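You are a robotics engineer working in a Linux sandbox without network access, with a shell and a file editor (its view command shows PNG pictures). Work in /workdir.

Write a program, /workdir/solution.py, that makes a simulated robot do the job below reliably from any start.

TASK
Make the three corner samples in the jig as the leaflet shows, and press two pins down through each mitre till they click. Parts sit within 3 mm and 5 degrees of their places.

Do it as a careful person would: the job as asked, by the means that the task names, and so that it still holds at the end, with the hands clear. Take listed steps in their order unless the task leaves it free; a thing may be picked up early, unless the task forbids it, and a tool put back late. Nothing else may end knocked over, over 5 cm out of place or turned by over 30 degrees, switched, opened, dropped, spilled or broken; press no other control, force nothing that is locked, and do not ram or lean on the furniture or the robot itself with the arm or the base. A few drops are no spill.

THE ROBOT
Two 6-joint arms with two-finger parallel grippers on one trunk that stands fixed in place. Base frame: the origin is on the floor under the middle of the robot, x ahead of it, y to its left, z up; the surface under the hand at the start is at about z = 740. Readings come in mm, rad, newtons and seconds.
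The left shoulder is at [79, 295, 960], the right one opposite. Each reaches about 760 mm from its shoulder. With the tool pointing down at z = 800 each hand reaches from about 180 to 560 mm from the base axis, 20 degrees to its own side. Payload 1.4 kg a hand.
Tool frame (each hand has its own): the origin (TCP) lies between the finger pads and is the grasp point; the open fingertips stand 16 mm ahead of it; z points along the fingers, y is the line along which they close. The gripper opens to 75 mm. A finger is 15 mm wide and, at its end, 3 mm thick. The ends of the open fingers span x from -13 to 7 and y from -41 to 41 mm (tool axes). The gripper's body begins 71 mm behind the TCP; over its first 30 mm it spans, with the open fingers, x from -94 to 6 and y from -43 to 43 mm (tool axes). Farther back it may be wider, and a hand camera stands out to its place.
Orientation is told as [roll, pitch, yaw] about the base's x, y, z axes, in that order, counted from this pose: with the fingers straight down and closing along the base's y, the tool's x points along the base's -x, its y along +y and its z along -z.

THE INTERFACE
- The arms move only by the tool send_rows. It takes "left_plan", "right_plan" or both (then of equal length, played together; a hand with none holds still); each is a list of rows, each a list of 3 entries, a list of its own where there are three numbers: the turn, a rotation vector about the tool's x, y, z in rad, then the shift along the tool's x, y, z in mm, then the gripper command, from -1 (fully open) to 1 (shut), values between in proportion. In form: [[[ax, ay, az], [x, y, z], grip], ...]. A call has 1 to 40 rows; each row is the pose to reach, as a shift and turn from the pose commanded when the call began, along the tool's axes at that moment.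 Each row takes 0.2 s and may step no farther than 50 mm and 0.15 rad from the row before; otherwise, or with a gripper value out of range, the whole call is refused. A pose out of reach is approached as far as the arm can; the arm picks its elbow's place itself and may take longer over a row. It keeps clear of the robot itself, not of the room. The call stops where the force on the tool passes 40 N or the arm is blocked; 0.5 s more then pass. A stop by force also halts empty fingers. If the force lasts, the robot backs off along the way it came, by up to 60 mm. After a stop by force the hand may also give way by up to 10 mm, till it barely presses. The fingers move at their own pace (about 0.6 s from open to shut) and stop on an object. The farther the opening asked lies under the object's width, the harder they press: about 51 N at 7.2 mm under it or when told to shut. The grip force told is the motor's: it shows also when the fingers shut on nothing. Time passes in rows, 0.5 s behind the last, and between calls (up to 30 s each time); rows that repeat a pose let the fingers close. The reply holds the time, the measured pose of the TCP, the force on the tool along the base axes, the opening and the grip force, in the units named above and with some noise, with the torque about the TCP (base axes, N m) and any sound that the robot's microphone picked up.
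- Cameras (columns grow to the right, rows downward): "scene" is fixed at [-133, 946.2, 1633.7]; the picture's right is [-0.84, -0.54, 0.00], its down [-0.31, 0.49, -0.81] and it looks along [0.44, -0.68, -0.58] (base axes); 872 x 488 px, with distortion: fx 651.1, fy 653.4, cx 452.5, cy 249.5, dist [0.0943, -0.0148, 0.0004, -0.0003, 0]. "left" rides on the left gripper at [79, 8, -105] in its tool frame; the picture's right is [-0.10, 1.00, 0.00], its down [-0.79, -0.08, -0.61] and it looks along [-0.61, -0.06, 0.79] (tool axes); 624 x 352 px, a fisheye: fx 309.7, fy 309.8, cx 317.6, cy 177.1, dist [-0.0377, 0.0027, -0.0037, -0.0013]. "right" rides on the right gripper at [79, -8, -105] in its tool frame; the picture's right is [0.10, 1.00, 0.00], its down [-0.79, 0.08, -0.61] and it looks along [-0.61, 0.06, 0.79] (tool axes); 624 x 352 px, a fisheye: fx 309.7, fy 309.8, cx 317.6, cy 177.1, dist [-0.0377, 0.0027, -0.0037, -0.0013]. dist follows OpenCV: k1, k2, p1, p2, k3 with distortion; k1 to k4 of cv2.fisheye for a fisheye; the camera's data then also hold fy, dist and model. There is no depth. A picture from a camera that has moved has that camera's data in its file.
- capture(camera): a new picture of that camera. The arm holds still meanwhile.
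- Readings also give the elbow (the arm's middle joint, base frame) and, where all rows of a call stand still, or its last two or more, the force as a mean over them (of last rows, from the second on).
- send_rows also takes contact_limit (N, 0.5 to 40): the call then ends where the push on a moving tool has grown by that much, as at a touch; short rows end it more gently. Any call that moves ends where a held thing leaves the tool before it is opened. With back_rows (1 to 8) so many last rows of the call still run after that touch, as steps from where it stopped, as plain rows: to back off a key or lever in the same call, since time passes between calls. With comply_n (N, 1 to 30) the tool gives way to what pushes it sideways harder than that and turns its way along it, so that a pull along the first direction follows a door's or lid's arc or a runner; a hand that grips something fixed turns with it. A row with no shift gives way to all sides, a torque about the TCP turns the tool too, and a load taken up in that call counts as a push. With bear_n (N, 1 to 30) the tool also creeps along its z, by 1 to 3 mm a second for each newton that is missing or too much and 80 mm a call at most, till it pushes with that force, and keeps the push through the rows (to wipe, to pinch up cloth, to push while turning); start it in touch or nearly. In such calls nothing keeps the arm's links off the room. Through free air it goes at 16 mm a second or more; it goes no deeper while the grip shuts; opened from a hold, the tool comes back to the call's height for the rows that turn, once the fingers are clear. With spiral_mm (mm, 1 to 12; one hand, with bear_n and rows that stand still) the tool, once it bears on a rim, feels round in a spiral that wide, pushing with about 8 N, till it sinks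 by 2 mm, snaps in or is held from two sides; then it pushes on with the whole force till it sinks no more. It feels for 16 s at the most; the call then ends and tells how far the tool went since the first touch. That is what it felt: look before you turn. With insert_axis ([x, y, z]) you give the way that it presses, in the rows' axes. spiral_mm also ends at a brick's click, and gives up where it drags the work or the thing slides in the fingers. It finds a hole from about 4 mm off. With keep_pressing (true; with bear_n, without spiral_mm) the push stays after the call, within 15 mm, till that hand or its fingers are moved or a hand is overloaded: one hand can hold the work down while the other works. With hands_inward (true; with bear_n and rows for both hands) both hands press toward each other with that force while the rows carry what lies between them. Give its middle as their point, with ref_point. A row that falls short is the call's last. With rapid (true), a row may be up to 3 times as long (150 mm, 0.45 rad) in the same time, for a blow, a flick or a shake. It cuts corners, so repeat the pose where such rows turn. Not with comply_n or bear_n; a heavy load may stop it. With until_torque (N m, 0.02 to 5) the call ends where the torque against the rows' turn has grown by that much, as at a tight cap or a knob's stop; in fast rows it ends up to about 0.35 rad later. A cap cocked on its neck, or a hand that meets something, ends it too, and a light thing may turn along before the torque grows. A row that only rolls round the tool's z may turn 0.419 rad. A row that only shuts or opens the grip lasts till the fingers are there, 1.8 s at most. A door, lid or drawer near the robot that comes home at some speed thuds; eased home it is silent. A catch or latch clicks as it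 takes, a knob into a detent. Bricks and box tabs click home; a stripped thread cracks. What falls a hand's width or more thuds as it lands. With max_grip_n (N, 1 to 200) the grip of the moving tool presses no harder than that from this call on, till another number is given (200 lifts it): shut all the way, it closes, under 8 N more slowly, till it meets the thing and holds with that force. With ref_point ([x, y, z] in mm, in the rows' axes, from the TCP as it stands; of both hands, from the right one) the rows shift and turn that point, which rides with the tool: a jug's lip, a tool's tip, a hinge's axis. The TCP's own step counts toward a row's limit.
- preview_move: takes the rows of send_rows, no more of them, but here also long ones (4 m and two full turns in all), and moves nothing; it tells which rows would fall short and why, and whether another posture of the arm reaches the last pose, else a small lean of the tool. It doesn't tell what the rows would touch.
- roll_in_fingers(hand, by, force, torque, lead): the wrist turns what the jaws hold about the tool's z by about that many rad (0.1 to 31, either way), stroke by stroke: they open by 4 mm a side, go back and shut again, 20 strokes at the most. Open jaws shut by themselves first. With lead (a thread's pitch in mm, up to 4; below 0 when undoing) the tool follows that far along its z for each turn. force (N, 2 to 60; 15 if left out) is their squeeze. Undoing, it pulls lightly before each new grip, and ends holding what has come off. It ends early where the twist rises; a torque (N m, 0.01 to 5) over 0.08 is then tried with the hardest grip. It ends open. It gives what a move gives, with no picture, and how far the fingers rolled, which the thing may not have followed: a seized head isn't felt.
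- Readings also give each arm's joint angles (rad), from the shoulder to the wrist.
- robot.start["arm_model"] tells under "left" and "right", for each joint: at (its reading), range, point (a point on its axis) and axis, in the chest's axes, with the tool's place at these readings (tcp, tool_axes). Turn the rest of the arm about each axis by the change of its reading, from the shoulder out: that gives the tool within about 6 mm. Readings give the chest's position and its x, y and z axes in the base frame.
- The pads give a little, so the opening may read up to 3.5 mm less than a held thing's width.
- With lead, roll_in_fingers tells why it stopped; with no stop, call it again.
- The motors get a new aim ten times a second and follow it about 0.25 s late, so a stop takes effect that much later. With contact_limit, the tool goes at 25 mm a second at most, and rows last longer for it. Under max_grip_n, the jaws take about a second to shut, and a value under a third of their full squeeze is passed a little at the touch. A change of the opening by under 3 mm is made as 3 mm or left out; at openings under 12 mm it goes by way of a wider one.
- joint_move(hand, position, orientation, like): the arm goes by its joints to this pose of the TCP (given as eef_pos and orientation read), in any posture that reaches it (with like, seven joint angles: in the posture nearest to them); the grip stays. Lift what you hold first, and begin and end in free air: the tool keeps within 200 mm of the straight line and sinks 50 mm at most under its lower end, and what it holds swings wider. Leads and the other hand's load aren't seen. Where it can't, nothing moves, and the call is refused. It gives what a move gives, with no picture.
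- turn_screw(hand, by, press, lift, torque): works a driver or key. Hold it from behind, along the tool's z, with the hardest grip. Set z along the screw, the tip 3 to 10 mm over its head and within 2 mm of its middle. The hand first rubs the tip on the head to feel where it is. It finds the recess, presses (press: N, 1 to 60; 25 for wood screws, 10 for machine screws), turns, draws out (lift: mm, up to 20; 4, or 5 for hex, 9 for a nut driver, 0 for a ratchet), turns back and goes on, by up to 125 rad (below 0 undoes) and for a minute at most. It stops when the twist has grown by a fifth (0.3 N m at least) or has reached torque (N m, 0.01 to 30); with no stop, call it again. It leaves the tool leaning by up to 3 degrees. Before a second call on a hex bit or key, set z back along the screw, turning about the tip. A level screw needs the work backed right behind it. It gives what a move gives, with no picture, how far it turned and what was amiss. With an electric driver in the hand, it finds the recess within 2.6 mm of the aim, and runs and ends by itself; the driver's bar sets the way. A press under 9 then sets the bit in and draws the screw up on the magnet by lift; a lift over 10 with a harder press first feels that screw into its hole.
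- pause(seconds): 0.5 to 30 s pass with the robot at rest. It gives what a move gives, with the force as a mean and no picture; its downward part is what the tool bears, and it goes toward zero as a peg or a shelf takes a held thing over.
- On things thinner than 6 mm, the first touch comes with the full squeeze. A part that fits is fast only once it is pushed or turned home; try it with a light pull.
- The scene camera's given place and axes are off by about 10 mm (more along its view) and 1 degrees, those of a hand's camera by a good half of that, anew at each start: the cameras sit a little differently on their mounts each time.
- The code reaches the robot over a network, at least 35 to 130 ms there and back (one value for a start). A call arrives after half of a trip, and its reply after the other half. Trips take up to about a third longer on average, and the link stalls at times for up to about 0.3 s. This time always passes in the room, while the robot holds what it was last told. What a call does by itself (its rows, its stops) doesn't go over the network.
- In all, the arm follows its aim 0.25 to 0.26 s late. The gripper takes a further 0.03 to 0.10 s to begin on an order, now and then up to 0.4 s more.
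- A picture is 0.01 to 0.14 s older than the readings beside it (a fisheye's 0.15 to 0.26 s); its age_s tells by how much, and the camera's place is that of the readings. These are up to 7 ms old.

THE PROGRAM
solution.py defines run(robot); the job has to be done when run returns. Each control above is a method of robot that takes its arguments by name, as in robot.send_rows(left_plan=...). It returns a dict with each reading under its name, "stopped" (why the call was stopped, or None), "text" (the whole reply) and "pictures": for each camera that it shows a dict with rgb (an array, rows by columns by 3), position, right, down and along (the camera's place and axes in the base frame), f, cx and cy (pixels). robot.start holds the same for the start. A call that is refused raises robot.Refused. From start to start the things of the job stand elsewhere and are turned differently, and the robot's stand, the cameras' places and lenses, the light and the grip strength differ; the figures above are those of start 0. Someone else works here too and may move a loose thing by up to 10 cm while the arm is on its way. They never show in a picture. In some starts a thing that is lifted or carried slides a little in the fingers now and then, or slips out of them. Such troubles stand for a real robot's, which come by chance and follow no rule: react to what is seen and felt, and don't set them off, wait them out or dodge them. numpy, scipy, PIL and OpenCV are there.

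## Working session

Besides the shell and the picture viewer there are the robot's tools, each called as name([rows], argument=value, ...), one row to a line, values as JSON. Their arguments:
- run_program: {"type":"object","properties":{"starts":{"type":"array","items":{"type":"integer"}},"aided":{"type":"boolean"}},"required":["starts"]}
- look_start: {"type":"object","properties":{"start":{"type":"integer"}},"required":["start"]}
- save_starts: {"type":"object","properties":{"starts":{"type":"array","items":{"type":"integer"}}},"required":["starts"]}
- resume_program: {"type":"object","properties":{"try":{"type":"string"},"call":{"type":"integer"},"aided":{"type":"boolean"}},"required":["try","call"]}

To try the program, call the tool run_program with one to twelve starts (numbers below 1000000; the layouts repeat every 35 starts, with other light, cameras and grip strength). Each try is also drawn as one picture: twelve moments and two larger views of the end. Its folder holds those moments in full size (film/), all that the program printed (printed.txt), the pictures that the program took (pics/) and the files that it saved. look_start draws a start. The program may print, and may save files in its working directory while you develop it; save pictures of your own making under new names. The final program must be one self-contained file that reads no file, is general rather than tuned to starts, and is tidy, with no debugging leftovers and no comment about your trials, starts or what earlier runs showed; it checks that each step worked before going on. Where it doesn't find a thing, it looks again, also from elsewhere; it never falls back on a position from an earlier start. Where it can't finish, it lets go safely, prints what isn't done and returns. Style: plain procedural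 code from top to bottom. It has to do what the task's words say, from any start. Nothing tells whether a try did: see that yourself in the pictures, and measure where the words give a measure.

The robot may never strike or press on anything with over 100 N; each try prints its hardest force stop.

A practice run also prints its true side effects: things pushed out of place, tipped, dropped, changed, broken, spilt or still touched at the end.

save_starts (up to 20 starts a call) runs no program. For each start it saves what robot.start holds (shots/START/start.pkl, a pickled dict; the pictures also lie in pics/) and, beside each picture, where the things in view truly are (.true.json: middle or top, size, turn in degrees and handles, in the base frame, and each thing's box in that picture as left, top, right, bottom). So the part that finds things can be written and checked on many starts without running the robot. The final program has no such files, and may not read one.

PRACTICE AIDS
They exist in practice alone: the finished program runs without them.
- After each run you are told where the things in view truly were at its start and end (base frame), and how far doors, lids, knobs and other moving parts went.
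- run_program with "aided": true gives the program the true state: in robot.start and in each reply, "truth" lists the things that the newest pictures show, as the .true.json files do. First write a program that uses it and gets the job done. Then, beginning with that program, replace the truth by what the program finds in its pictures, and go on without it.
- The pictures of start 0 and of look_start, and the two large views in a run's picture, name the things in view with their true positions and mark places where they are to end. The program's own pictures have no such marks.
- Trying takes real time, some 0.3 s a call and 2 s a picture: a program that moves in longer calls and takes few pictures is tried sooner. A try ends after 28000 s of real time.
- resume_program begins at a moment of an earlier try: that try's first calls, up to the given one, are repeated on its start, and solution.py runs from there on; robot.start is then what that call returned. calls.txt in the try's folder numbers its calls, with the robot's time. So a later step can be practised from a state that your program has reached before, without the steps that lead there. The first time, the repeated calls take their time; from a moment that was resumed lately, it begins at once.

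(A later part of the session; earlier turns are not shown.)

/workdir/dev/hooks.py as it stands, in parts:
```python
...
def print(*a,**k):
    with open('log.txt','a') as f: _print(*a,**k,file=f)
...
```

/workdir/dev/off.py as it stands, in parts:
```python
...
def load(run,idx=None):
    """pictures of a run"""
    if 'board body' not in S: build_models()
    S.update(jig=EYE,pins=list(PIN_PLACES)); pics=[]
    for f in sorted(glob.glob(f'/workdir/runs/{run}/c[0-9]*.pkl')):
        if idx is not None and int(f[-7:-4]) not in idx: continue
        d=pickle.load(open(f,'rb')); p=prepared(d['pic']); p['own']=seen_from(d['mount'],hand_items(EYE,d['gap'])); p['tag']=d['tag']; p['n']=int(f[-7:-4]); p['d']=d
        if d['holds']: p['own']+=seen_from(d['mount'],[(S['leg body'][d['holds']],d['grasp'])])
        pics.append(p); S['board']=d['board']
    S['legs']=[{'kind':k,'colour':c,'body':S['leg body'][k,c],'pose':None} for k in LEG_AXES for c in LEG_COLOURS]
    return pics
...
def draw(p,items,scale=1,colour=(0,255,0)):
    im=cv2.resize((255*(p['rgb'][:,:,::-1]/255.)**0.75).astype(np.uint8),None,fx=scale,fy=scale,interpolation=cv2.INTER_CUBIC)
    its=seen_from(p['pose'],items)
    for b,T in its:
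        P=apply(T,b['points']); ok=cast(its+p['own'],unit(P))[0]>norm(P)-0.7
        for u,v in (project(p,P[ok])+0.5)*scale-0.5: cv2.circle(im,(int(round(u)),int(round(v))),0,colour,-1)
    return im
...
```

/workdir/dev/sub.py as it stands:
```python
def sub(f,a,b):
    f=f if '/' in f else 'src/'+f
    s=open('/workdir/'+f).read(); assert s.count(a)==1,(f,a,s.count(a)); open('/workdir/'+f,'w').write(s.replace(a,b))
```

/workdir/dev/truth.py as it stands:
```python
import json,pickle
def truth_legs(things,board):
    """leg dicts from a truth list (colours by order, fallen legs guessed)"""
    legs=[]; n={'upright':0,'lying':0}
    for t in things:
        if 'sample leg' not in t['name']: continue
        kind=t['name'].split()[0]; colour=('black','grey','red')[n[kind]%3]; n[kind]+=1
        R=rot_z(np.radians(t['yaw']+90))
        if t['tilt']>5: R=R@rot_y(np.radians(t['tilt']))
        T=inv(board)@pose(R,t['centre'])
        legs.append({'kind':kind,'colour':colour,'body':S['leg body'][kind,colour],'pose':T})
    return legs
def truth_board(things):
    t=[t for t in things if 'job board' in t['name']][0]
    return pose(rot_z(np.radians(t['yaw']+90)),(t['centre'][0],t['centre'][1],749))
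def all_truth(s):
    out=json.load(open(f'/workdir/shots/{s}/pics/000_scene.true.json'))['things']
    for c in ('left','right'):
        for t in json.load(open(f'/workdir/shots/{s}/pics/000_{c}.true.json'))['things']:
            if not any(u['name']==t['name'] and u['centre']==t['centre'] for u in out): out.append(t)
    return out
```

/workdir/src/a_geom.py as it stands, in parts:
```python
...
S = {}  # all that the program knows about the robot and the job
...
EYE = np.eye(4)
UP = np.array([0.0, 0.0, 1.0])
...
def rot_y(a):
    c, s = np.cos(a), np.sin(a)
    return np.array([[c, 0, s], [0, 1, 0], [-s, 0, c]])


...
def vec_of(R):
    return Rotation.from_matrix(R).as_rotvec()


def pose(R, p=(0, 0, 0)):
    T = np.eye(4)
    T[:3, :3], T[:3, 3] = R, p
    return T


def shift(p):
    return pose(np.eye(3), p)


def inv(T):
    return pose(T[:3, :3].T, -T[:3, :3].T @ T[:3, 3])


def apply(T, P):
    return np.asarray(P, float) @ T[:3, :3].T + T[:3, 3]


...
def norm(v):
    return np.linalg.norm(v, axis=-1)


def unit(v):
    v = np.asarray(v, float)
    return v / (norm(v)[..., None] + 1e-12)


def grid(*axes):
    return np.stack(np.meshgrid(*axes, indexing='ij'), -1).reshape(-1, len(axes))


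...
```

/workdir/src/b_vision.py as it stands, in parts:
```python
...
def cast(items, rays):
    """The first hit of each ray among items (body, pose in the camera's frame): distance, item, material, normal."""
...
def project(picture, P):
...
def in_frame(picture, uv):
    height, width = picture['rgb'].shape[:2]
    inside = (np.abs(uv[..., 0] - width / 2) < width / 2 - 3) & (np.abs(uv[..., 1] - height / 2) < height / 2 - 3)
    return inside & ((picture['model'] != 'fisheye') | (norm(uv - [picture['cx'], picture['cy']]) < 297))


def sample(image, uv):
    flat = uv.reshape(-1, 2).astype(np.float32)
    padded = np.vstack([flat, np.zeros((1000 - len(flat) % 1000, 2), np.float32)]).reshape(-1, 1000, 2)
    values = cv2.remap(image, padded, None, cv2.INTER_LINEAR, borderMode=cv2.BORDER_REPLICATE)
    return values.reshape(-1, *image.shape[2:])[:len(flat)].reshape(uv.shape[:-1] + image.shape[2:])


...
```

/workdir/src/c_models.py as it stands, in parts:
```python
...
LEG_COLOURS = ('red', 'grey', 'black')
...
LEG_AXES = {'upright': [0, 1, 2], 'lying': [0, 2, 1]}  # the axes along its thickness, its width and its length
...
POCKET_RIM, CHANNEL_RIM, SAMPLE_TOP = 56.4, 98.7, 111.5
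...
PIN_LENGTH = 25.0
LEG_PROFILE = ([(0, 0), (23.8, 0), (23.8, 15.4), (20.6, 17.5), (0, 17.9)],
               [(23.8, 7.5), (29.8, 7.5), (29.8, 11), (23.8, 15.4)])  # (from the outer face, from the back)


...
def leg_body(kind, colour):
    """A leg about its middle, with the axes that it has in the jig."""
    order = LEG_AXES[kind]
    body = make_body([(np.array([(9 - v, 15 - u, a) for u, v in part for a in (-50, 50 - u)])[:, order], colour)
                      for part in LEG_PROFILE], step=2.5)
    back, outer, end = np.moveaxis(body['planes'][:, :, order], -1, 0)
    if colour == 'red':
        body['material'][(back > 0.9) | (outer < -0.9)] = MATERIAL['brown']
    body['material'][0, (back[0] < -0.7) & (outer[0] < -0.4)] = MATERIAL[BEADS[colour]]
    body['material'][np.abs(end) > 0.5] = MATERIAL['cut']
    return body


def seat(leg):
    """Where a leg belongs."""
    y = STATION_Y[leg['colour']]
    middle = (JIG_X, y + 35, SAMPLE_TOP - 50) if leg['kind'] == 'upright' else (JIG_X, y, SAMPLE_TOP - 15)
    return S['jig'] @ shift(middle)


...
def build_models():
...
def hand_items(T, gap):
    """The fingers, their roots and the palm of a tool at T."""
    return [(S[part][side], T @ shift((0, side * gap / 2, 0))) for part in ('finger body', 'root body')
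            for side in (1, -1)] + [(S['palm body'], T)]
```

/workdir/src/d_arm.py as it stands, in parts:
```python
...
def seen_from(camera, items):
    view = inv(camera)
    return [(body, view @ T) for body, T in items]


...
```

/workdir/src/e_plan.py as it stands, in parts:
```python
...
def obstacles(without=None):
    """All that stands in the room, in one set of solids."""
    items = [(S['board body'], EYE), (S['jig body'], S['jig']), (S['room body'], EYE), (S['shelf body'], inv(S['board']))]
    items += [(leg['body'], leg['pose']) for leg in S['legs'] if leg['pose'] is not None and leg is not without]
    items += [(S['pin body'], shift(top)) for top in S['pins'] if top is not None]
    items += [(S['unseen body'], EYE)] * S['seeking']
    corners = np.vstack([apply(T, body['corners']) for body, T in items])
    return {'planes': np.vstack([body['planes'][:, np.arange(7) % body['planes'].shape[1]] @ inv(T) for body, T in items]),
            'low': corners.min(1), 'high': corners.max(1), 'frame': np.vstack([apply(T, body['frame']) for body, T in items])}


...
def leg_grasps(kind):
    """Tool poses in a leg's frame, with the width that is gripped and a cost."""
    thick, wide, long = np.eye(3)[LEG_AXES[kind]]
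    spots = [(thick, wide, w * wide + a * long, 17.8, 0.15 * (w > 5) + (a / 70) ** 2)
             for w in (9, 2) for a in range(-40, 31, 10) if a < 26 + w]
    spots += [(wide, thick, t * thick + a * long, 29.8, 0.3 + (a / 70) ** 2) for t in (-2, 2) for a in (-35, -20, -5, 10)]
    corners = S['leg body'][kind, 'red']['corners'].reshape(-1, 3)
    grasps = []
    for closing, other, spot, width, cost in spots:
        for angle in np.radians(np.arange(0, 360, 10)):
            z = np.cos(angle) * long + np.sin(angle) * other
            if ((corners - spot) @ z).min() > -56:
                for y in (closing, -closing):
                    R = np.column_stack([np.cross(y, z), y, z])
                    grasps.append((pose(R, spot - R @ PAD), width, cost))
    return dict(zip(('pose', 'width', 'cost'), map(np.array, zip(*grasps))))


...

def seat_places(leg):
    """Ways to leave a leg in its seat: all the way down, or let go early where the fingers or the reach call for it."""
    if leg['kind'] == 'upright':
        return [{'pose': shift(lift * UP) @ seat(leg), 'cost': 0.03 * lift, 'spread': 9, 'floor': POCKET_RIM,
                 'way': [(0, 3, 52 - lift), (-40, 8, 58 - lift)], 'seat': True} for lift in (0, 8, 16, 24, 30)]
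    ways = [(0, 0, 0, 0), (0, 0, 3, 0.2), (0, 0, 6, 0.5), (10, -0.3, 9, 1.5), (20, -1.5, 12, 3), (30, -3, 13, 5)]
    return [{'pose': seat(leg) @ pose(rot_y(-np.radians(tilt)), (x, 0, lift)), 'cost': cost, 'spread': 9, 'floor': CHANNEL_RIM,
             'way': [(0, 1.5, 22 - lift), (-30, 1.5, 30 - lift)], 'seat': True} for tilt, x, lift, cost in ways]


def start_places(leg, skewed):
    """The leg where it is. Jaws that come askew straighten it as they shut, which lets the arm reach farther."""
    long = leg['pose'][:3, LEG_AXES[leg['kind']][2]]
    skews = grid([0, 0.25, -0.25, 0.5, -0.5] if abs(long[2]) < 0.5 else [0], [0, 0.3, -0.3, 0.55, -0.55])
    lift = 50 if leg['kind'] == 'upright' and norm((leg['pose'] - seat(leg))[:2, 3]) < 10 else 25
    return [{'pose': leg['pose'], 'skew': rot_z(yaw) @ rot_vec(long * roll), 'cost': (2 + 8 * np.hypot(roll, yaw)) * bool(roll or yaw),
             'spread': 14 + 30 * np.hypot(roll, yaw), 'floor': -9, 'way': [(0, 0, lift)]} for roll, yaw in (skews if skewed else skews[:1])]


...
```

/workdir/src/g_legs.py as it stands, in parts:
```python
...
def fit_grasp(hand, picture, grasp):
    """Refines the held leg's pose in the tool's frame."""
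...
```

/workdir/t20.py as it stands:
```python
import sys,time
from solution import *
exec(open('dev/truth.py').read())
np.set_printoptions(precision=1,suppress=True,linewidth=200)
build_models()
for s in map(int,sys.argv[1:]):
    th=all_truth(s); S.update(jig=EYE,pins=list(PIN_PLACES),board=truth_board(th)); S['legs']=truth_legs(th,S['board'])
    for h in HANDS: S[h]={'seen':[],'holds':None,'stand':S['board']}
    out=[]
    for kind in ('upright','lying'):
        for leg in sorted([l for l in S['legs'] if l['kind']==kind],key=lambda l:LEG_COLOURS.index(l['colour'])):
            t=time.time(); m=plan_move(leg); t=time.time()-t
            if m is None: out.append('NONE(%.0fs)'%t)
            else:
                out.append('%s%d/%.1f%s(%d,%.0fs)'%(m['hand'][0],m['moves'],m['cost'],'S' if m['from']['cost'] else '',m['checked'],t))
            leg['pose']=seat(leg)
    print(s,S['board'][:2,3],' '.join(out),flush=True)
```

```bash
cd /workdir && cat > tg.py <<'EOF'
# tg.py run idx.. : believed vs true pose of the held leg
exec(open('/workdir/dev/off.py').read())
run=sys.argv[1]; th=all_truth(int(run.split('start')[1])%35); B=inv(truth_board(th))
for n in map(int,sys.argv[2:]):
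    d=pickle.load(open(f'/workdir/runs/{run}/c{n:03d}.pkl','rb'))
    if not d['holds']: continue
    d2=pickle.load(open(f'/workdir/runs/{run}/c{n+1:03d}.pkl','rb'))
    T=d['pic']['tool']@(d2['grasp'] if d2['holds'] else d['grasp'])
    ts=[t for t in d['truth'] if 'sample leg' in t['name']]; t=min(ts,key=lambda t:norm(apply(B,t['centre'])-T[:3,3]))
    j=[t for t in d['truth'] if 'jig' in t['name']]
    print(n,'believed',T[:3,3].round(1),np.degrees(vec_of(T[:3,:3])).round(1),'true',apply(B,t['centre']).round(),t['yaw']+90,t['tilt'],'jig',[(apply(B,u['centre']).round().tolist(),u['yaw']+90,u['tilt']) for u in j])
EOF
python tg.py 022_start109 30 31 32 33 34 35 37 38; python tg.py 022_start108 50 51 52 54 55 114 115;  python tg.py 022_start110 18 19 20 22 23 25 26 34 35 37 38; python ov.py 2 1.25 022_start109:31,32 022_start108:51,52
```

```text
30 believed [ 21.7 -81.6 120. ] [-0.1  0.9 -0.1] true [ 19. -81. 121.] 0.0 0 jig [([60.0, 0.0, 49.0], 0.0, 0)]
31 believed [ 57.3 -84.4 115.9] [-0.1 -0.2  0.3] true [ 55. -84. 117.] 0.0 1 jig [([60.0, 0.0, 49.0], 0.0, 0)]
32 believed [ 61.5 -89.7 103.8] [-0.4  0.   0.1] true [ 60. -90. 104.] 0.0 1 jig [([60.0, 0.0, 49.0], 0.0, 0)]
33 believed [ 19.3 -81.9 111. ] [-0.4  1.2  0. ] true [ 16. -82. 112.] 0.0 0 jig [([60.0, 0.0, 49.0], 0.0, 0)]
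34 believed [ 57.8 -84.5 115.6] [0.1 0.7 0.2] true [ 55. -84. 116.] 0.0 2 jig [([60.0, 0.0, 49.0], 0.0, 0)]
35 believed [ 60.4 -89.5 104.2] [-0.7  0.8  0.3] true [ 58. -89. 104.] 0.0 3 jig [([60.0, 0.0, 49.0], 0.0, 0)]
37 believed [ 58.8 -83.1 113.2] [-0.1 -1.7  0.3] true [ 57. -83. 114.] 0.0 3 jig [([60.0, 0.0, 49.0], 0.0, 0)]
38 believed [ 60.8 -89.8 103.6] [-0.4 -0.3 -0.1] true [ 59. -90. 104.] -1.0 1 jig [([60.0, 0.0, 49.0], 0.0, 0)]
50 believed [ 18.4  46.8 120.6] [0.3 2.3 0.6] true [ 17.  47. 120.] 1.0 0 jig [([60.0, 0.0, 49.0], 0.0, 0)]
51 believed [ 58.8  41.6 112. ] [-0.1 -0.9 -0.1] true [ 56.  42. 114.] 0.0 2 jig [([60.0, 0.0, 49.0], 0.0, 0)]
52 believed [ 60.6  35.3 102.3] [-0.2 -1.3  0. ] true [ 58.  36. 104.] 1.0 2 jig [([60.0, 0.0, 49.0], 0.0, 0)]
54 believed [ 60.6  39.2 114. ] [-0.1  0.3  0.2] true [ 59.  39. 115.] 1.0 1 jig [([60.0, 0.0, 49.0], 0.0, 0)]
55 believed [ 59.8  35.1 106. ] [-0.5  3.2  0.2] true [ 59.  35. 104.] 1.0 2 jig [([60.0, 0.0, 49.0], 0.0, 0)]
114 believed [ 37.5 171.1  93.6] [ 2.3  4.8 -0.9] true [ 38. 171.  94.] -2.0 6 jig [([61.0, 0.0, 49.0], 0.0, 0)]
115 believed [ 36.7 169.3  79.6] [ 2.3  5.5 -0.7] true [ 37. 170.  80.] -2.0 6 jig [([61.0, 0.0, 49.0], 0.0, 0)]
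18 believed [ 18.8 -81.1 117.9] [ 0.6  0.2 -0.3] true [ 18. -80. 119.] 1.0 1 jig [([60.0, 0.0, 49.0], 0.0, 0)]
19 believed [ 58.6 -87.6 113.4] [ 0.6  0.  -0.2] true [ 58. -86. 115.] 1.0 0 jig [([60.0, 0.0, 49.0], 0.0, 0)]
20 believed [ 60.4 -91.1  76.5] [-0.3 -0.1 -0.2] true [ 60. -89.  78.] 1.0 2 jig [([60.0, 0.0, 49.0], 0.0, 0)]
22 believed [ 57.6 -89.1 112.7] [ 0.1  0.3 -0.1] true [ 57. -87. 114.] 0.0 1 jig [([60.0, 0.0, 49.0], 0.0, 0)]
23 believed [ 60.4 -91.7  78.6] [-0.5 -0.3 -0.2] true [ 60. -89.  80.] 0.0 2 jig [([60.0, 0.0, 49.0], 0.0, 0)]
25 believed [ 58.9 -90.6 114. ] [-0.4  0.1 -0.2] true [ 58. -87. 115.] 0.0 2 jig [([60.0, 0.0, 49.0], 0.0, 0)]
26 believed [ 61.7 -89.2 106.1] [-0.7 -0.5  0.5] true [ 61. -85. 107.] 1.0 1 jig [([60.0, 0.0, 49.0], 0.0, 0)]
34 believed [ 59.2 -89.1 112. ] [ 0.2  0.  -0.3] true [ 59. -86. 113.] 0.0 1 jig [([60.0, 0.0, 49.0], 0.0, 0)]
35 believed [ 61.6 -91.9 104. ] [-1.2 -0.   0.4] true [ 61. -87. 105.] 1.0 2 jig [([60.0, 0.0, 49.0], 0.0, 0)]
37 believed [ 59.1 -89.4 110.5] [-0.1  0.  -0.3] true [ 59. -86. 112.] 0.0 2 jig [([60.0, 0.0, 49.0], 0.0, 0)]
38 believed [ 60.4 -92.   87.1] [-1.  -0.5 -0.1] true [ 60. -88.  89.] 0.0 3 jig [([60.0, 0.0, 49.0], 0.0, 0)]
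```

View /workdir/tmp/o.png

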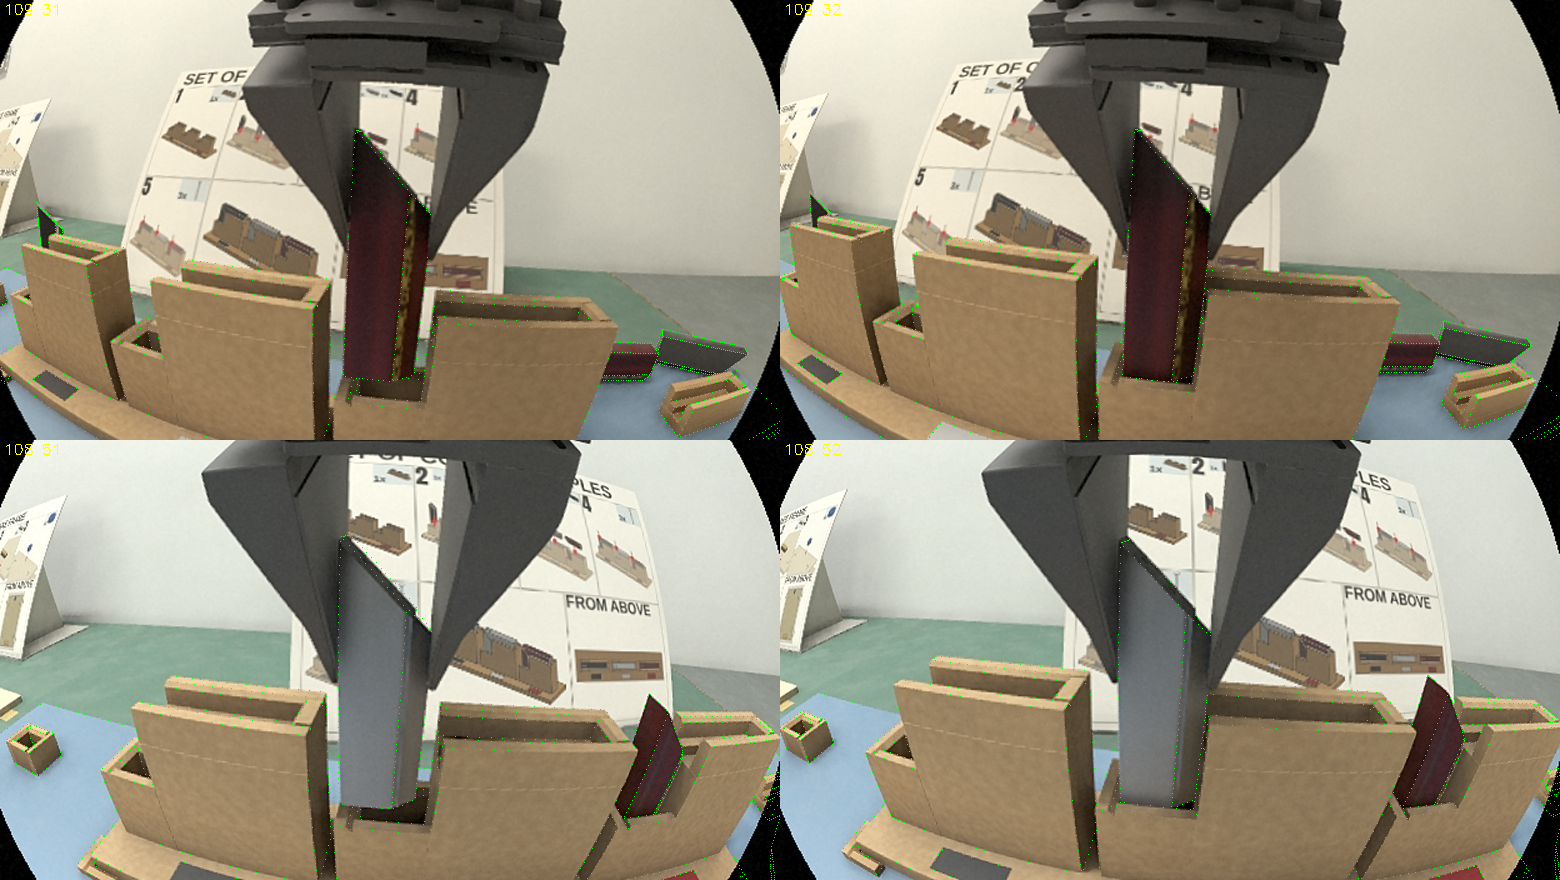

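```bash
cd /workdir && cat > t40.py <<'EOF'
exec(open('/workdir/dev/off.py').read())
for run in sorted(glob.glob('runs/022_*')):
    s=int(run.split('start')[1]); B=inv(truth_board(all_truth(s%35))); ds=[pickle.load(open(f,'rb')) for f in sorted(glob.glob(run+'/c[0-9]*.pkl'))]
    rows={}
    for d,d2 in zip(ds,ds[1:]):
        if not(d['holds'] and d2['holds']): continue
        j=[t for t in d['truth'] if 'jig' in t['name']]
        if j and j[0]['tilt']>0: continue
        T=d['pic']['tool']@d2['grasp']; ts=[apply(B,t['centre']) for t in d['truth'] if 'sample leg' in t['name']]
        if not ts: continue
        t=min(ts,key=lambda t:norm(t-T[:3,3])); e=T[:3,3]-t
        if norm(e)>8: continue
        v=unit(T[:3,3]-d['pic']['pose'][:3,3]); at='jig' if abs(t[0]-45)<35 and abs(t[1])<190 else 'away'
        rows.setdefault((d['holds'],at),[]).append(np.r_[e@v,e,d['pic']['fit']['score']])
    for k,v in sorted(rows.items()):
        if len(v)>3: print(s,k,len(v),np.mean(v,0),np.std(v,0)[:4])
EOF
python t40.py
```

```text
105 (('upright', 'grey'), 'jig') 9 [-0.39  1.09  0.74 -0.77  0.68] [2.28 0.33 1.91 1.63]
106 (('lying', 'black'), 'away') 11 [-0.61  0.1   0.88 -0.18  0.6 ] [0.91 0.39 0.71 0.55]
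106 (('lying', 'black'), 'jig') 38 [-2.41  0.88  2.5  -0.16  0.69] [0.5  0.87 0.55 0.98]
106 (('lying', 'red'), 'jig') 5 [ 1.55  0.76  0.98 -1.08  0.65] [1.21 0.2  1.07 0.89]
108 (('upright', 'black'), 'away') 9 [ 0.   -0.26 -0.05 -0.53  0.6 ] [0.51 0.43 0.38 0.6 ]
108 (('upright', 'black'), 'jig') 8 [-0.35 -0.67  0.45 -1.08  0.54] [0.46 0.62 0.46 0.48]
108 (('upright', 'grey'), 'away') 14 [ 1.07  1.36 -0.12  0.36  0.65] [1.   0.96 0.46 1.22]
108 (('upright', 'grey'), 'jig') 21 [ 1.    1.41 -0.09  0.79  0.64] [0.92 0.59 0.29 1.48]
109 (('lying', 'grey'), 'jig') 5 [ 0.96  1.44 -0.32 -0.77  0.68] [0.41 0.21 0.31 0.39]
109 (('lying', 'red'), 'jig') 5 [-0.11  1.18 -0.91 -0.75  0.66] [0.93 0.36 0.61 0.48]
109 (('upright', 'grey'), 'away') 16 [ 0.76  1.01 -0.36  0.33  0.59] [1.24 0.71 0.38 1.62]
109 (('upright', 'grey'), 'jig') 15 [ 0.43  1.47 -0.39  2.2   0.61] [0.31 0.33 0.46 0.34]
109 (('upright', 'red'), 'away') 11 [ 2.46  1.68  0.64 -1.36  0.6 ] [0.76 0.98 0.49 0.91]
109 (('upright', 'red'), 'jig') 29 [ 2.27  2.2  -0.2  -0.57  0.6 ] [0.56 0.52 0.32 1.02]
110 (('lying', 'black'), 'jig') 5 [-0.09  0.67 -0.91 -0.42  0.64] [0.15 0.25 0.21 0.24]
110 (('upright', 'red'), 'away') 16 [ 2.8   2.45 -0.34 -1.33  0.58] [0.81 0.77 0.33 0.42]
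110 (('upright', 'red'), 'jig') 71 [ 3.46  0.63 -3.3  -1.23  0.68] [0.81 0.36 0.89 0.33]
111 (('lying', 'black'), 'jig') 5 [-0.18  1.9   0.39 -0.43  0.62] [1.21 0.33 1.01 0.7 ]
111 (('upright', 'grey'), 'away') 5 [0.02 0.31 0.29 0.18 0.57] [0.34 0.48 0.43 0.47]
111 (('upright', 'grey'), 'jig') 8 [ 0.63  1.24 -0.01  1.08  0.55] [0.31 0.45 0.33 0.76]
```

```bash
cd /workdir && cat > oz.py <<'EOF'
# oz.py cols scale run:idx:legname ... zoomed crops round a leg (believed pose after that picture), plain and with model
exec(open('/workdir/dev/off.py').read())
cols=int(sys.argv[1]); sc=float(sys.argv[2]); ims=[]
for a in sys.argv[3:]:
    run,n,name=a.split(':'); n=int(n); p=load(run,[n])[0]; d2=load(run,[n+1])[0]['d']; d=p['d']
    if name=='held': item=(S['leg body'][d['holds']],p['tool']@d2['grasp']); p['own']=p['own'][:-1]
    else: k,c,T=[l for l in d2['legs'] if l[0][0]+l[1][0]==name][0]; item=(S['leg body'][k,c],T)
    uv=project(p,apply(inv(p['pose'])@item[1],item[0]['frame'])); lo=np.maximum(uv.min(0)-8,0).astype(int); hi=np.minimum(uv.max(0)+8,(624,352)).astype(int)
    im=draw(p,[item],sc); ims.append(im[int(lo[1]*sc):int(hi[1]*sc),int(lo[0]*sc):int(hi[0]*sc)][::-1,::-1])
h=max(i.shape[0] for i in ims); M=np.hstack([np.pad(i,((0,h-i.shape[0]),(0,4),(0,0))) for i in ims]); cv2.imwrite('/workdir/tmp/o.png',M)
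EOF
python oz.py 4 4.5 022_start110:30:ur 022_start110:33:held 022_start109:30:held 022_start109:27:ur
```

```text
(no output)
```

View /workdir/tmp/o.png

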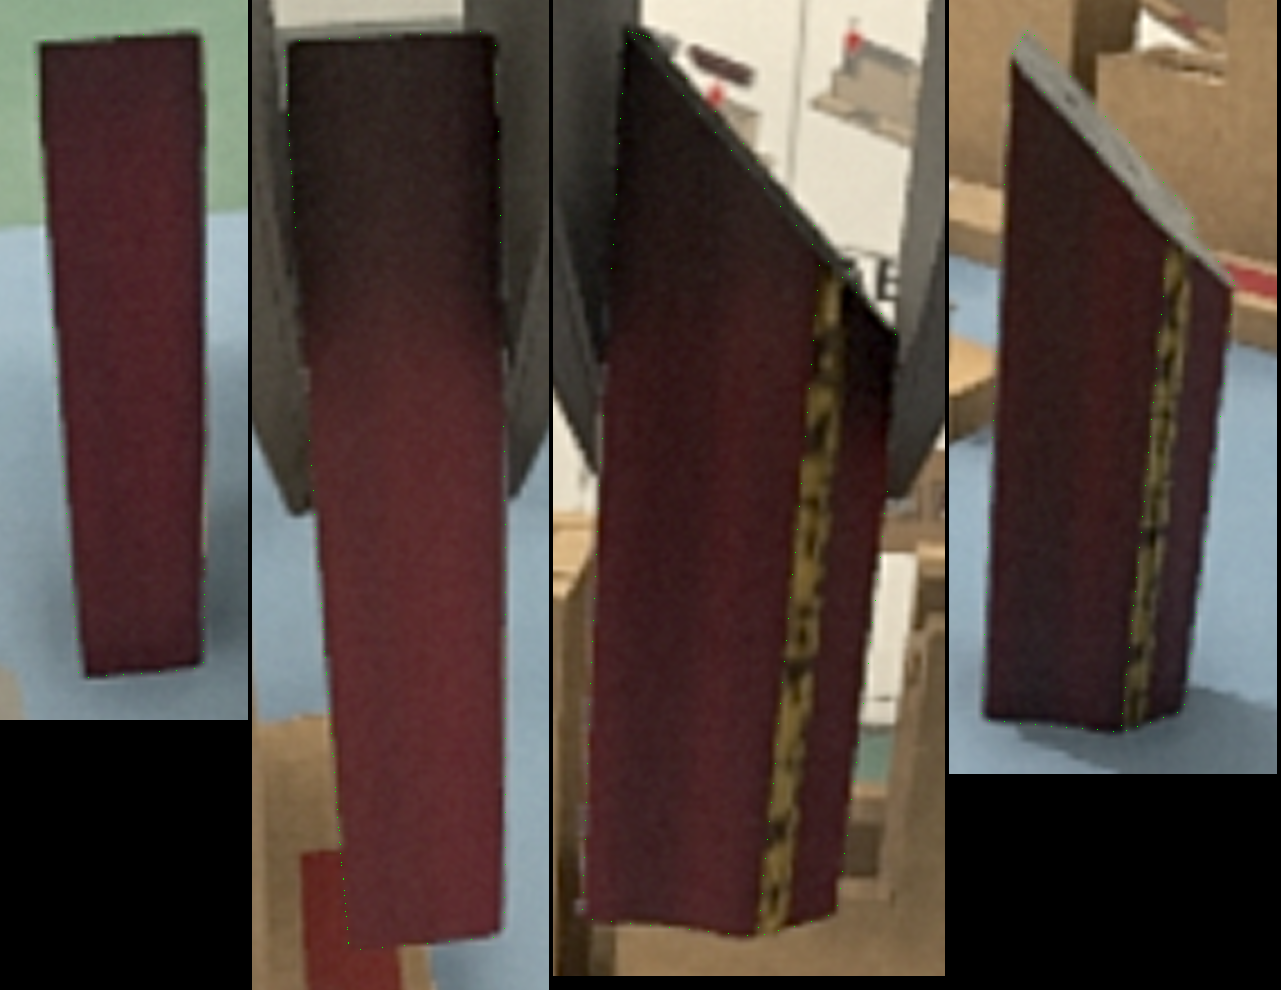

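```bash
cd /workdir && cat > t41.py <<'EOF'
exec(open('/workdir/dev/off.py').read())
build_models(); c={k:[] for k in LEG_COLOURS}
for run in sorted(glob.glob('runs/022_*'))+['runs/013_start5']:
    fs=sorted(glob.glob(run+'/c[0-9]*.pkl')); ds=[pickle.load(open(f,'rb')) for f in fs]
    for d,d2,f in zip(ds,ds[1:],fs):
        p=d['pic']
        for k,col,T in d2['legs']:
            if T is None or T[2,3]>52 or T[2,2]<0.99: continue
            for end in ('square','mitre'):
                o=LEG_AXES[k]; P=lambda u,v:np.stack([9-v,15-u,-50+0*u if end=='square' else 50-u],-1)[...,o]
                V=inv(p['pose'])@T; c0=apply(V,P(np.array([15.,16,15]),np.array([9.,9,10]))); uv=project(p,c0)
                n=np.array([0,0,-1.] if end=='square' else [0,-.707,.707])[o]
                if (V[:3,:3]@n)@unit(c0[0])>-0.3 or not in_frame(p,uv[0]): continue
                A=np.array([uv[1]-uv[0],uv[2]-uv[0]]); res=np.linalg.svd(A)[1][1]
                own=seen_from(d['mount'],hand_items(EYE,d['gap']))
                if (cast(own,unit(apply(V,P(np.array([0.,0,30,30]),np.array([0.,18,0,18])))))[1]>=0).any(): continue
                u,v=np.meshgrid(np.arange(-4,34,0.1),np.arange(22,-4,-0.1))
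                if res>1.3: c[col].append((res,f,sample(p['rgb'].astype(np.float32),project(p,apply(V,P(u,v))))))
rows=[]
for col in c:
    best=[]; 
    for r in sorted(c[col],key=lambda r:-r[0]):
        if sum(b[1][:17]==r[1][:17] for b in best)<1: best.append(r)
    best=best[:4]; print(col,[(round(b[0],1),b[1][5:]) for b in best]); ims=[]
    for b in best:
        im=(255*(b[2][:,:,::-1]/b[2].max())**0.7).astype(np.uint8).copy()
        for part in LEG_PROFILE: cv2.polylines(im,[np.int32([((u+4)*10,(22-v)*10) for u,v in part])],True,(0,255,0),1)
        ims.append(im)
    rows.append(np.hstack(ims+[0*ims[0]]*(4-len(ims))))
cv2.imwrite('tmp/o.png',np.vstack(rows))
EOF
python t41.py
```

```text
red [(np.float64(2.0), '022_start108/c020.pkl'), (np.float64(1.5), '022_start109/c155.pkl'), (np.float64(1.4), '022_start111/c035.pkl')]
grey [(np.float64(2.9), '022_start108/c196.pkl'), (np.float64(2.3), '022_start109/c084.pkl'), (np.float64(2.0), '013_start5/c016.pkl'), (np.float64(2.0), '022_start111/c043.pkl')]
black [(np.float64(3.1), '022_start110/c122.pkl'), (np.float64(2.4), '022_start111/c046.pkl'), (np.float64(2.2), '013_start5/c023.pkl'), (np.float64(2.1), '022_start108/c098.pkl')]
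```

View /workdir/tmp/o.png

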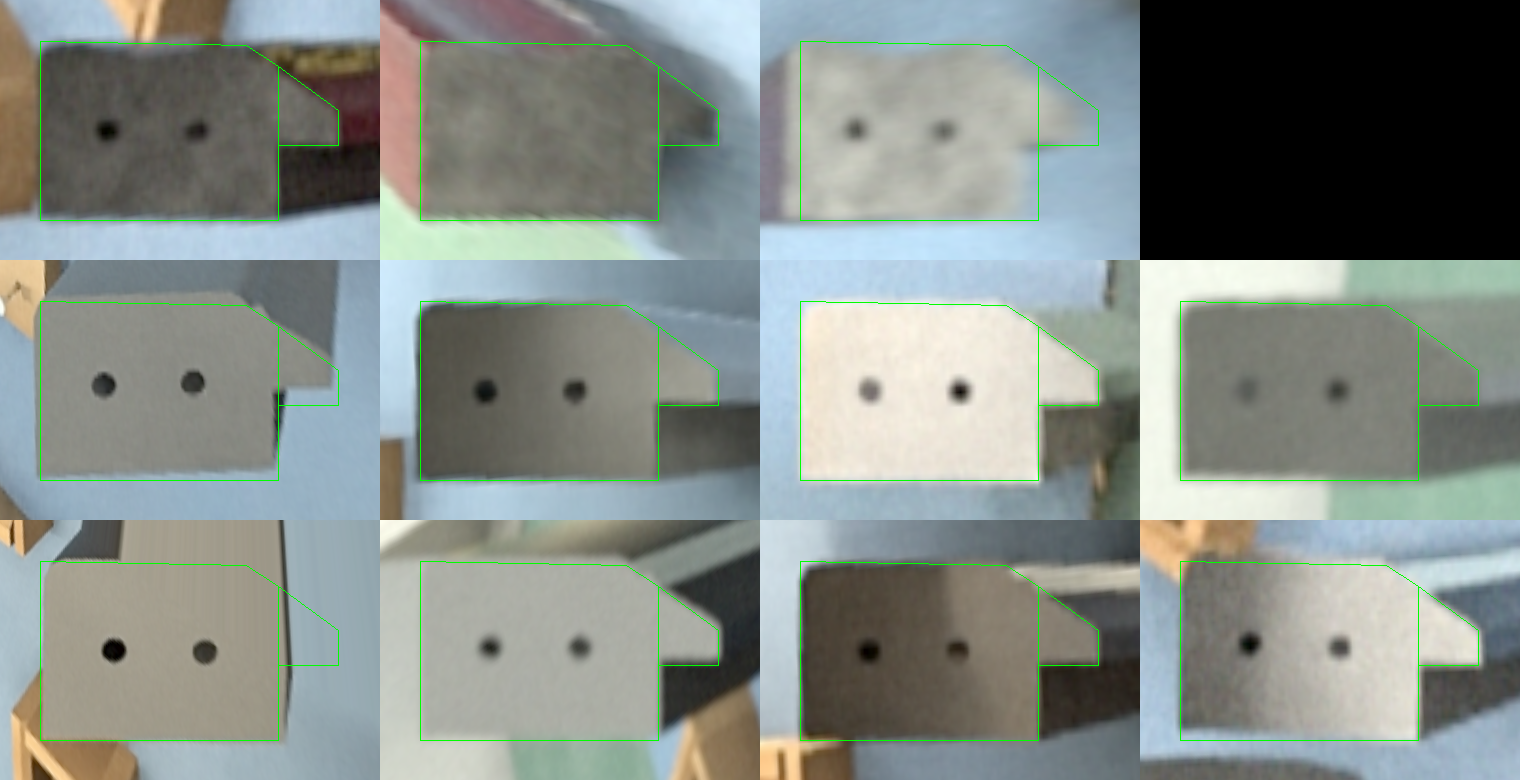

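```bash
cd /workdir && python - <<'EOF'
exec(open('/workdir/dev/sub.py').read())
sub('c_models.py',"""LEG_PROFILE = ([(0, 0), (23.8, 0), (23.8, 15.4), (20.6, 17.5), (0, 17.9)],
               [(23.8, 7.5), (29.8, 7.5), (29.8, 11), (23.8, 15.4)])  # (from the outer face, from the back)
""","""BEVELS = {'red': 1.5, 'grey': 0.8, 'black': 0.8}
""")
sub('c_models.py',"""    order = LEG_AXES[kind]
""","""    order, bevel = LEG_AXES[kind], BEVELS[colour]
    profile = ([(0, 0), (23.8, 0), (23.8, 15.4), (20, 17.9), (bevel, 17.9), (0, 17.9 - bevel)],
               [(23.8, 7.5), (29.8, 7.5), (29.8, 11), (23.8, 15.4)])  # (from the outer face, from the back)
""")
sub('c_models.py',"for part in LEG_PROFILE]","for part in profile]")
sub('e_plan.py',"np.arange(7) %","np.arange(8) %")
EOF
cat > t42.py <<'EOF'
exec(open('/workdir/dev/off.py').read())
for a in sys.argv[1:]: exec(a)
GAMMA=globals().get('GAMMA',1)
build_models(); rows={}
for run in sorted(glob.glob('runs/022_*'))+['runs/013_start5']:
    s=int(run.split('start')[1]); B=inv(truth_board(all_truth(s%35))); fs=sorted(glob.glob(run+'/c[0-9]*.pkl')); ds=[pickle.load(open(f,'rb')) for f in fs]; cnt={}
    for d,d2,f in zip(ds,ds[1:],fs):
        if not(d['holds'] and d2['holds']): continue
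        j=[t for t in d['truth'] if 'jig' in t['name']]
        if j and (j[0]['tilt']>0 or norm(apply(B,j[0]['centre'])[:2]-(60,0))>0.5): continue
        T=d['pic']['tool']@d2['grasp']; ts=[apply(B,t['centre']) for t in d['truth'] if 'sample leg' in t['name']]
        if not ts: continue
        t=min(ts,key=lambda t:norm(t-T[:3,3]))
        if norm(T[:3,3]-t)>8: continue
        key=(d['holds'],int(d['gap']>24),s); cnt[key]=cnt.get(key,0)+1
        if cnt[key]>6: continue
        p=load(run[5:],[int(f[-7:-4])])[0]; h=d['hand']
        for l,(k,c,L) in zip(S['legs'],d['legs']): l['pose']=L
        if GAMMA!=1: p['soft']=cv2.GaussianBlur((255*(p['rgb']/255.)**GAMMA).astype(np.float32),(0,0),0.7)
        S[h]=dict(mount=d['mount'],gap=d['gap'],holds={'body':S['leg body'][d['holds']]})
        fit=fit_grasp(h,p,d2['grasp']); T=p['tool']@fit['pose']; e=T[:3,3]-t; v=unit(T[:3,3]-p['pose'][:3,3])
        rows.setdefault(key,[]).append(np.r_[e@v,e,fit['score']])
for k,v in sorted(rows.items()):
    if len(v)>2: print(k,len(v),np.mean(v,0),np.std(v,0)[0].round(1))
A=np.vstack(list(rows.values())); print('rms',np.sqrt((A**2).mean(0)),'mean',A.mean(0))
EOF
python t42.py > tmp/a.txt & python t42.py "BEVELS={'red':0.3,'grey':0.3,'black':0.3}" > tmp/b.txt; wait; paste tmp/a.txt <(cut -d' ' -f5- tmp/b.txt)
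```

```text
(('lying', 'black'), 0, 5) 3 [ 0.09  0.59 -0.07 -0.02  0.56] 0.5	3 [ 0.13  0.6  -0.07 -0.06  0.57] 0.5
(('lying', 'black'), 0, 106) 6 [ 0.22  0.74  0.19 -0.66  0.51] 0.6	6 [-0.03  0.69  0.41 -0.56  0.5 ] 0.9
(('lying', 'grey'), 0, 5) 3 [ 0.16  0.3  -0.01 -0.24  0.73] 0.5	3 [ 0.16  0.3  -0.01 -0.24  0.73] 0.5
(('lying', 'grey'), 0, 106) 3 [ 1.1   0.49 -0.01 -1.2   0.7 ] 0.2	3 [ 1.11  0.49 -0.   -1.21  0.69] 0.2
(('lying', 'red'), 0, 5) 3 [ 0.45  0.69 -0.61 -0.35  0.44] 1.0	3 [ 0.56  0.69 -0.69 -0.45  0.53] 0.9
(('lying', 'red'), 0, 106) 6 [ 1.06  0.75  0.55 -0.75  0.47] 0.9	6 [ 1.26  0.69  0.6  -0.95  0.56] 1.0
(('upright', 'black'), 0, 5) 3 [ 0.49  0.54 -0.03 -0.58  0.34] 0.4	3 [ 0.4   0.53 -0.09 -0.52  0.33] 0.4
(('upright', 'black'), 0, 106) 3 [-1.26  0.07  0.58  1.29  0.65] 0.0	3 [-1.31  0.08  0.59  1.34  0.64] 0.1
(('upright', 'black'), 1, 108) 4 [-0.18 -0.64 -0.06 -1.01  0.5 ] 0.5	4 [-0.07 -0.55 -0.12 -1.05  0.51] 0.6
(('upright', 'grey'), 0, 5) 3 [-0.87  0.4  -0.04  0.84  0.45] 0.1	3 [-0.88  0.39 -0.04  0.85  0.45] 0.2
(('upright', 'grey'), 0, 105) 4 [-1.36  0.87  2.03 -0.34  0.61] 2.7	4 [-1.19  0.9   1.89 -0.39  0.6 ] 2.7
(('upright', 'grey'), 1, 108) 6 [-0.04  0.27 -0.01  0.27  0.47] 0.8	6 [0.09 0.37 0.01 0.23 0.47] 0.8
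(('upright', 'grey'), 1, 109) 6 [ 0.49  0.77 -0.4   0.68  0.42] 1.0	6 [ 0.67  0.93 -0.45  0.6   0.42] 1.0
(('upright', 'red'), 0, 5) 3 [ 1.45  0.66 -0.95 -1.1   0.45] 0.2	3 [ 2.41  0.86 -1.72 -1.57  0.49] 0.2
(('upright', 'red'), 0, 105) 3 [ 1.92  0.8  -1.81 -0.12  0.46] 0.8	3 [ 2.2   0.83 -2.1  -0.1   0.56] 0.9
(('upright', 'red'), 0, 106) 3 [ 2.45  0.7  -0.9  -2.12  0.4 ] 0.9	3 [ 2.49  0.69 -0.93 -2.16  0.45] 1.0
(('upright', 'red'), 0, 110) 6 [ 0.97  0.43 -0.71 -0.79  0.44] 0.9	6 [ 1.73  0.55 -1.35 -1.13  0.51] 0.7
(('upright', 'red'), 1, 108) 3 [ 1.12  0.8  -0.09 -0.79  0.33] 0.7	3 [ 2.22  1.59 -0.39 -1.51  0.35] 0.6
(('upright', 'red'), 1, 109) 6 [ 0.56  0.61 -0.3  -0.55  0.32] 1.1	6 [ 1.71  1.58 -0.07 -1.02  0.33] 1.0
(('upright', 'red'), 1, 111) 3 [1.38 1.47 0.24 0.07 0.32] 0.9	3 [ 2.44  2.18  0.42 -0.56  0.33] 0.9
rms [1.4  0.87 0.98 1.15 0.48] mean [ 0.49  0.51 -0.08 -0.38  0.47]	1.1  1.29 0.5 ] mean [ 0.8   0.67 -0.15 -0.54  0.49]
```

```bash
cd /workdir && python t42.py "GAMMA=1.8" > tmp/a.txt & cd /workdir && python t42.py "BEVELS={'red':2.3,'grey':1.0,'black':1.0}" > tmp/b.txt; wait; paste <(cut -c1-70 tmp/a.txt) <(cut -d' ' -f5- tmp/b.txt) | tail -14
```

```text
(('upright', 'black'), 0, 106) 3 [-0.7   0.09  0.46  0.72  0.6 ] 0.1	3 [-1.24  0.09  0.59  1.27  0.64] 0.0
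(('upright', 'black'), 1, 108) 4 [-0.42 -0.74  0.1  -0.76  0.48] 0.8	4 [-0.8  -1.15  0.22 -0.84  0.46] 0.3
(('upright', 'grey'), 0, 5) 3 [-0.88  0.41 -0.04  0.84  0.39] 0.2	3 [-0.87  0.4  -0.04  0.84  0.45] 0.1
(('upright', 'grey'), 0, 105) 4 [-1.04  0.79  1.66 -0.37  0.54] 2.4	4 [-1.01  0.95  1.81 -0.56  0.57] 2.9
(('upright', 'grey'), 1, 108) 6 [-0.08  0.29 -0.04  0.35  0.43] 0.7	6 [-0.14  0.22  0.03  0.37  0.45] 0.8
(('upright', 'grey'), 1, 109) 6 [ 0.23  0.66 -0.36  0.9   0.32] 0.6	6 [ 0.41  0.71 -0.37  0.73  0.4 ] 1.0
(('upright', 'red'), 0, 5) 3 [ 0.81  0.57 -0.31 -0.96  0.26] 0.5	3 [ 0.86  0.51 -0.45 -0.86  0.44] 0.2
(('upright', 'red'), 0, 105) 3 [ 1.04  0.6  -1.04  0.08  0.45] 0.7	3 [ 1.76  0.72 -1.69 -0.09  0.46] 0.7
(('upright', 'red'), 0, 106) 3 [ 1.89  0.61 -0.65 -1.65  0.37] 1.3	3 [ 2.38  0.67 -0.88 -2.06  0.4 ] 1.0
(('upright', 'red'), 0, 110) 6 [ 0.35  0.33 -0.18 -0.56  0.32] 1.7	6 [ 0.49  0.35 -0.28 -0.63  0.41] 1.3
(('upright', 'red'), 1, 108) 3 [ 1.52  1.15 -0.01 -1.    0.25] 1.0	3 [ 0.69  0.47  0.05 -0.54  0.32] 0.6
(('upright', 'red'), 1, 109) 6 [ 0.95  1.13 -0.15 -0.09  0.22] 0.8	6 [ 0.35  0.44 -0.27 -0.38  0.31] 1.2
(('upright', 'red'), 1, 111) 3 [ 0.65  0.98 -0.04  0.43  0.24] 1.3	3 [0.89 1.07 0.18 0.3  0.32] 1.0
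rms [1.3  0.88 0.89 1.07 0.42] mean [ 0.3   0.5   0.   -0.22  0.39]	1.09 0.46] mean [ 0.28  0.42 -0.03 -0.27  0.44]
```

```bash
cd /workdir && python - <<'EOF'
exec(open('/workdir/dev/sub.py').read())
sub('c_models.py',"'red': 1.5,","'red': 2.0,")
sub('e_plan.py',"for w in (9, 2) for a in","for w in (10, 2) for a in")
s=open('/workdir/src/e_plan.py').read(); a=s.index('def seat_places'); b=s.index('def start_places')
s=s[:a]+'''def seat_places(leg):
    """Ways to leave a leg in its seat. An upright slides down the rest of its pocket by itself. Where the arm is too
    short to hold a lying leg level, that is set askew in the mouth of its channel, as deep as it goes."""
    if leg['kind'] == 'upright':
        return [{'pose': shift(lift * UP) @ seat(leg), 'cost': 0.05 * (lift - 20), 'spread': 9, 'floor': POCKET_RIM,
                 'way': [(0, 3, 52 - lift), (-40, 8, 58 - lift)], 'seat': True} for lift in (20, 26, 31)]
    places = []
    for tilt, extra in grid(np.radians([0, 3, 5.5, 8, 11, 14, 17, 20, 24, 28]), [0, 2]):
        x = min(9.3 - 9 * np.cos(tilt) - 8.8 * np.sin(tilt), 0)
        lift = extra + max((8.9 / np.cos(tilt) - 9.43 - x) / np.tan(tilt + 1e-6), 0)
        places.append({'pose': seat(leg) @ pose(rot_y(-tilt), (x, 0, lift)), 'cost': 12 * tilt + 0.2 * extra, 'spread': 9, 'tilt': tilt,
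                       'floor': CHANNEL_RIM, 'way': [(0, 1.5, 21 - lift), (-30, 1.5, 27 - lift)], 'seat': True})
    return places


'''+s[b:]
open('/workdir/src/e_plan.py','w').write(s)
EOF
sed -i 's/^from solution import \*/exec(open("dev\/off.py").read())/; s/S.update(jig=EYE,/S.update(seeking=False,jig=EYE,/' t20.py
python - <<'EOF'
s=open('/workdir/t20.py').read()
s=s.replace("""'%s%d/%.1f%s(%d,%.0fs)'%(m['hand'][0],m['moves'],m['cost'],'S' if m['from']['cost'] else '',m['checked'],t)""","""'%s%d/%.1f%s%s(%.0fs)'%(m['hand'][0],m['moves'],m['cost'],'S' if m['from']['cost'] else '',' t%.0f'%np.degrees(m['to']['tilt']) if 'tilt' in m['to'] else '',t)""")
open('/workdir/t20.py','w').write(s)
EOF
python t20.py 0 3 4 6 > tmp/a.txt & python t20.py 12 14 11 5; wait; cat tmp/a.txt
```

```text
12 [580. -32.] r1/5.5(0s) l2/10.2(0s) l1/5.5(0s) r1/8.6 t20(1s) r1/10.2 t24(1s) r2/19.7S(2s)
14 [580.  68.] l2/8.9(0s) l2/10.6(0s) l1/5.6(0s) r1/9.3 t20(1s) r2/12.5(1s) l1/8.3 t17(0s)
11 [530. -32.] l2/8.2(0s) l1/5.6(0s) l2/8.1(0s) r1/6.3 t11(0s) r1/7.3 t11(0s) r2/12.7(1s)
5 [430.  68.] l1/4.0(0s) l1/3.8(0s) l1/3.0(0s) r1/5.2 t0(0s) l1/4.8 t0(0s) l1/4.0 t0(0s)
0 [480.  68.] l1/5.3(0s) l1/3.8(0s) l1/3.6(0s) r1/5.5 t0(0s) r2/8.3(1s) r2/8.3(2s)
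3 [ 530. -132.] l2/8.5(0s) l2/9.7(0s) l2/8.3(0s) r1/6.4 t11(0s) r1/6.4 t8(0s) r1/7.7 t8(0s)
4 [530.  68.] l2/8.4(0s) l2/8.2(0s) l2/9.4(0s) r1/13.1S t8(1s) l1/6.6 t8(0s) r2/11.5(1s)
6 [530.  18.] l2/8.6(0s) l2/9.7(0s) l1/5.1(0s) r1/6.7 t11(0s) l1/9.1 t17(0s) l1/6.7 t8(0s)
```

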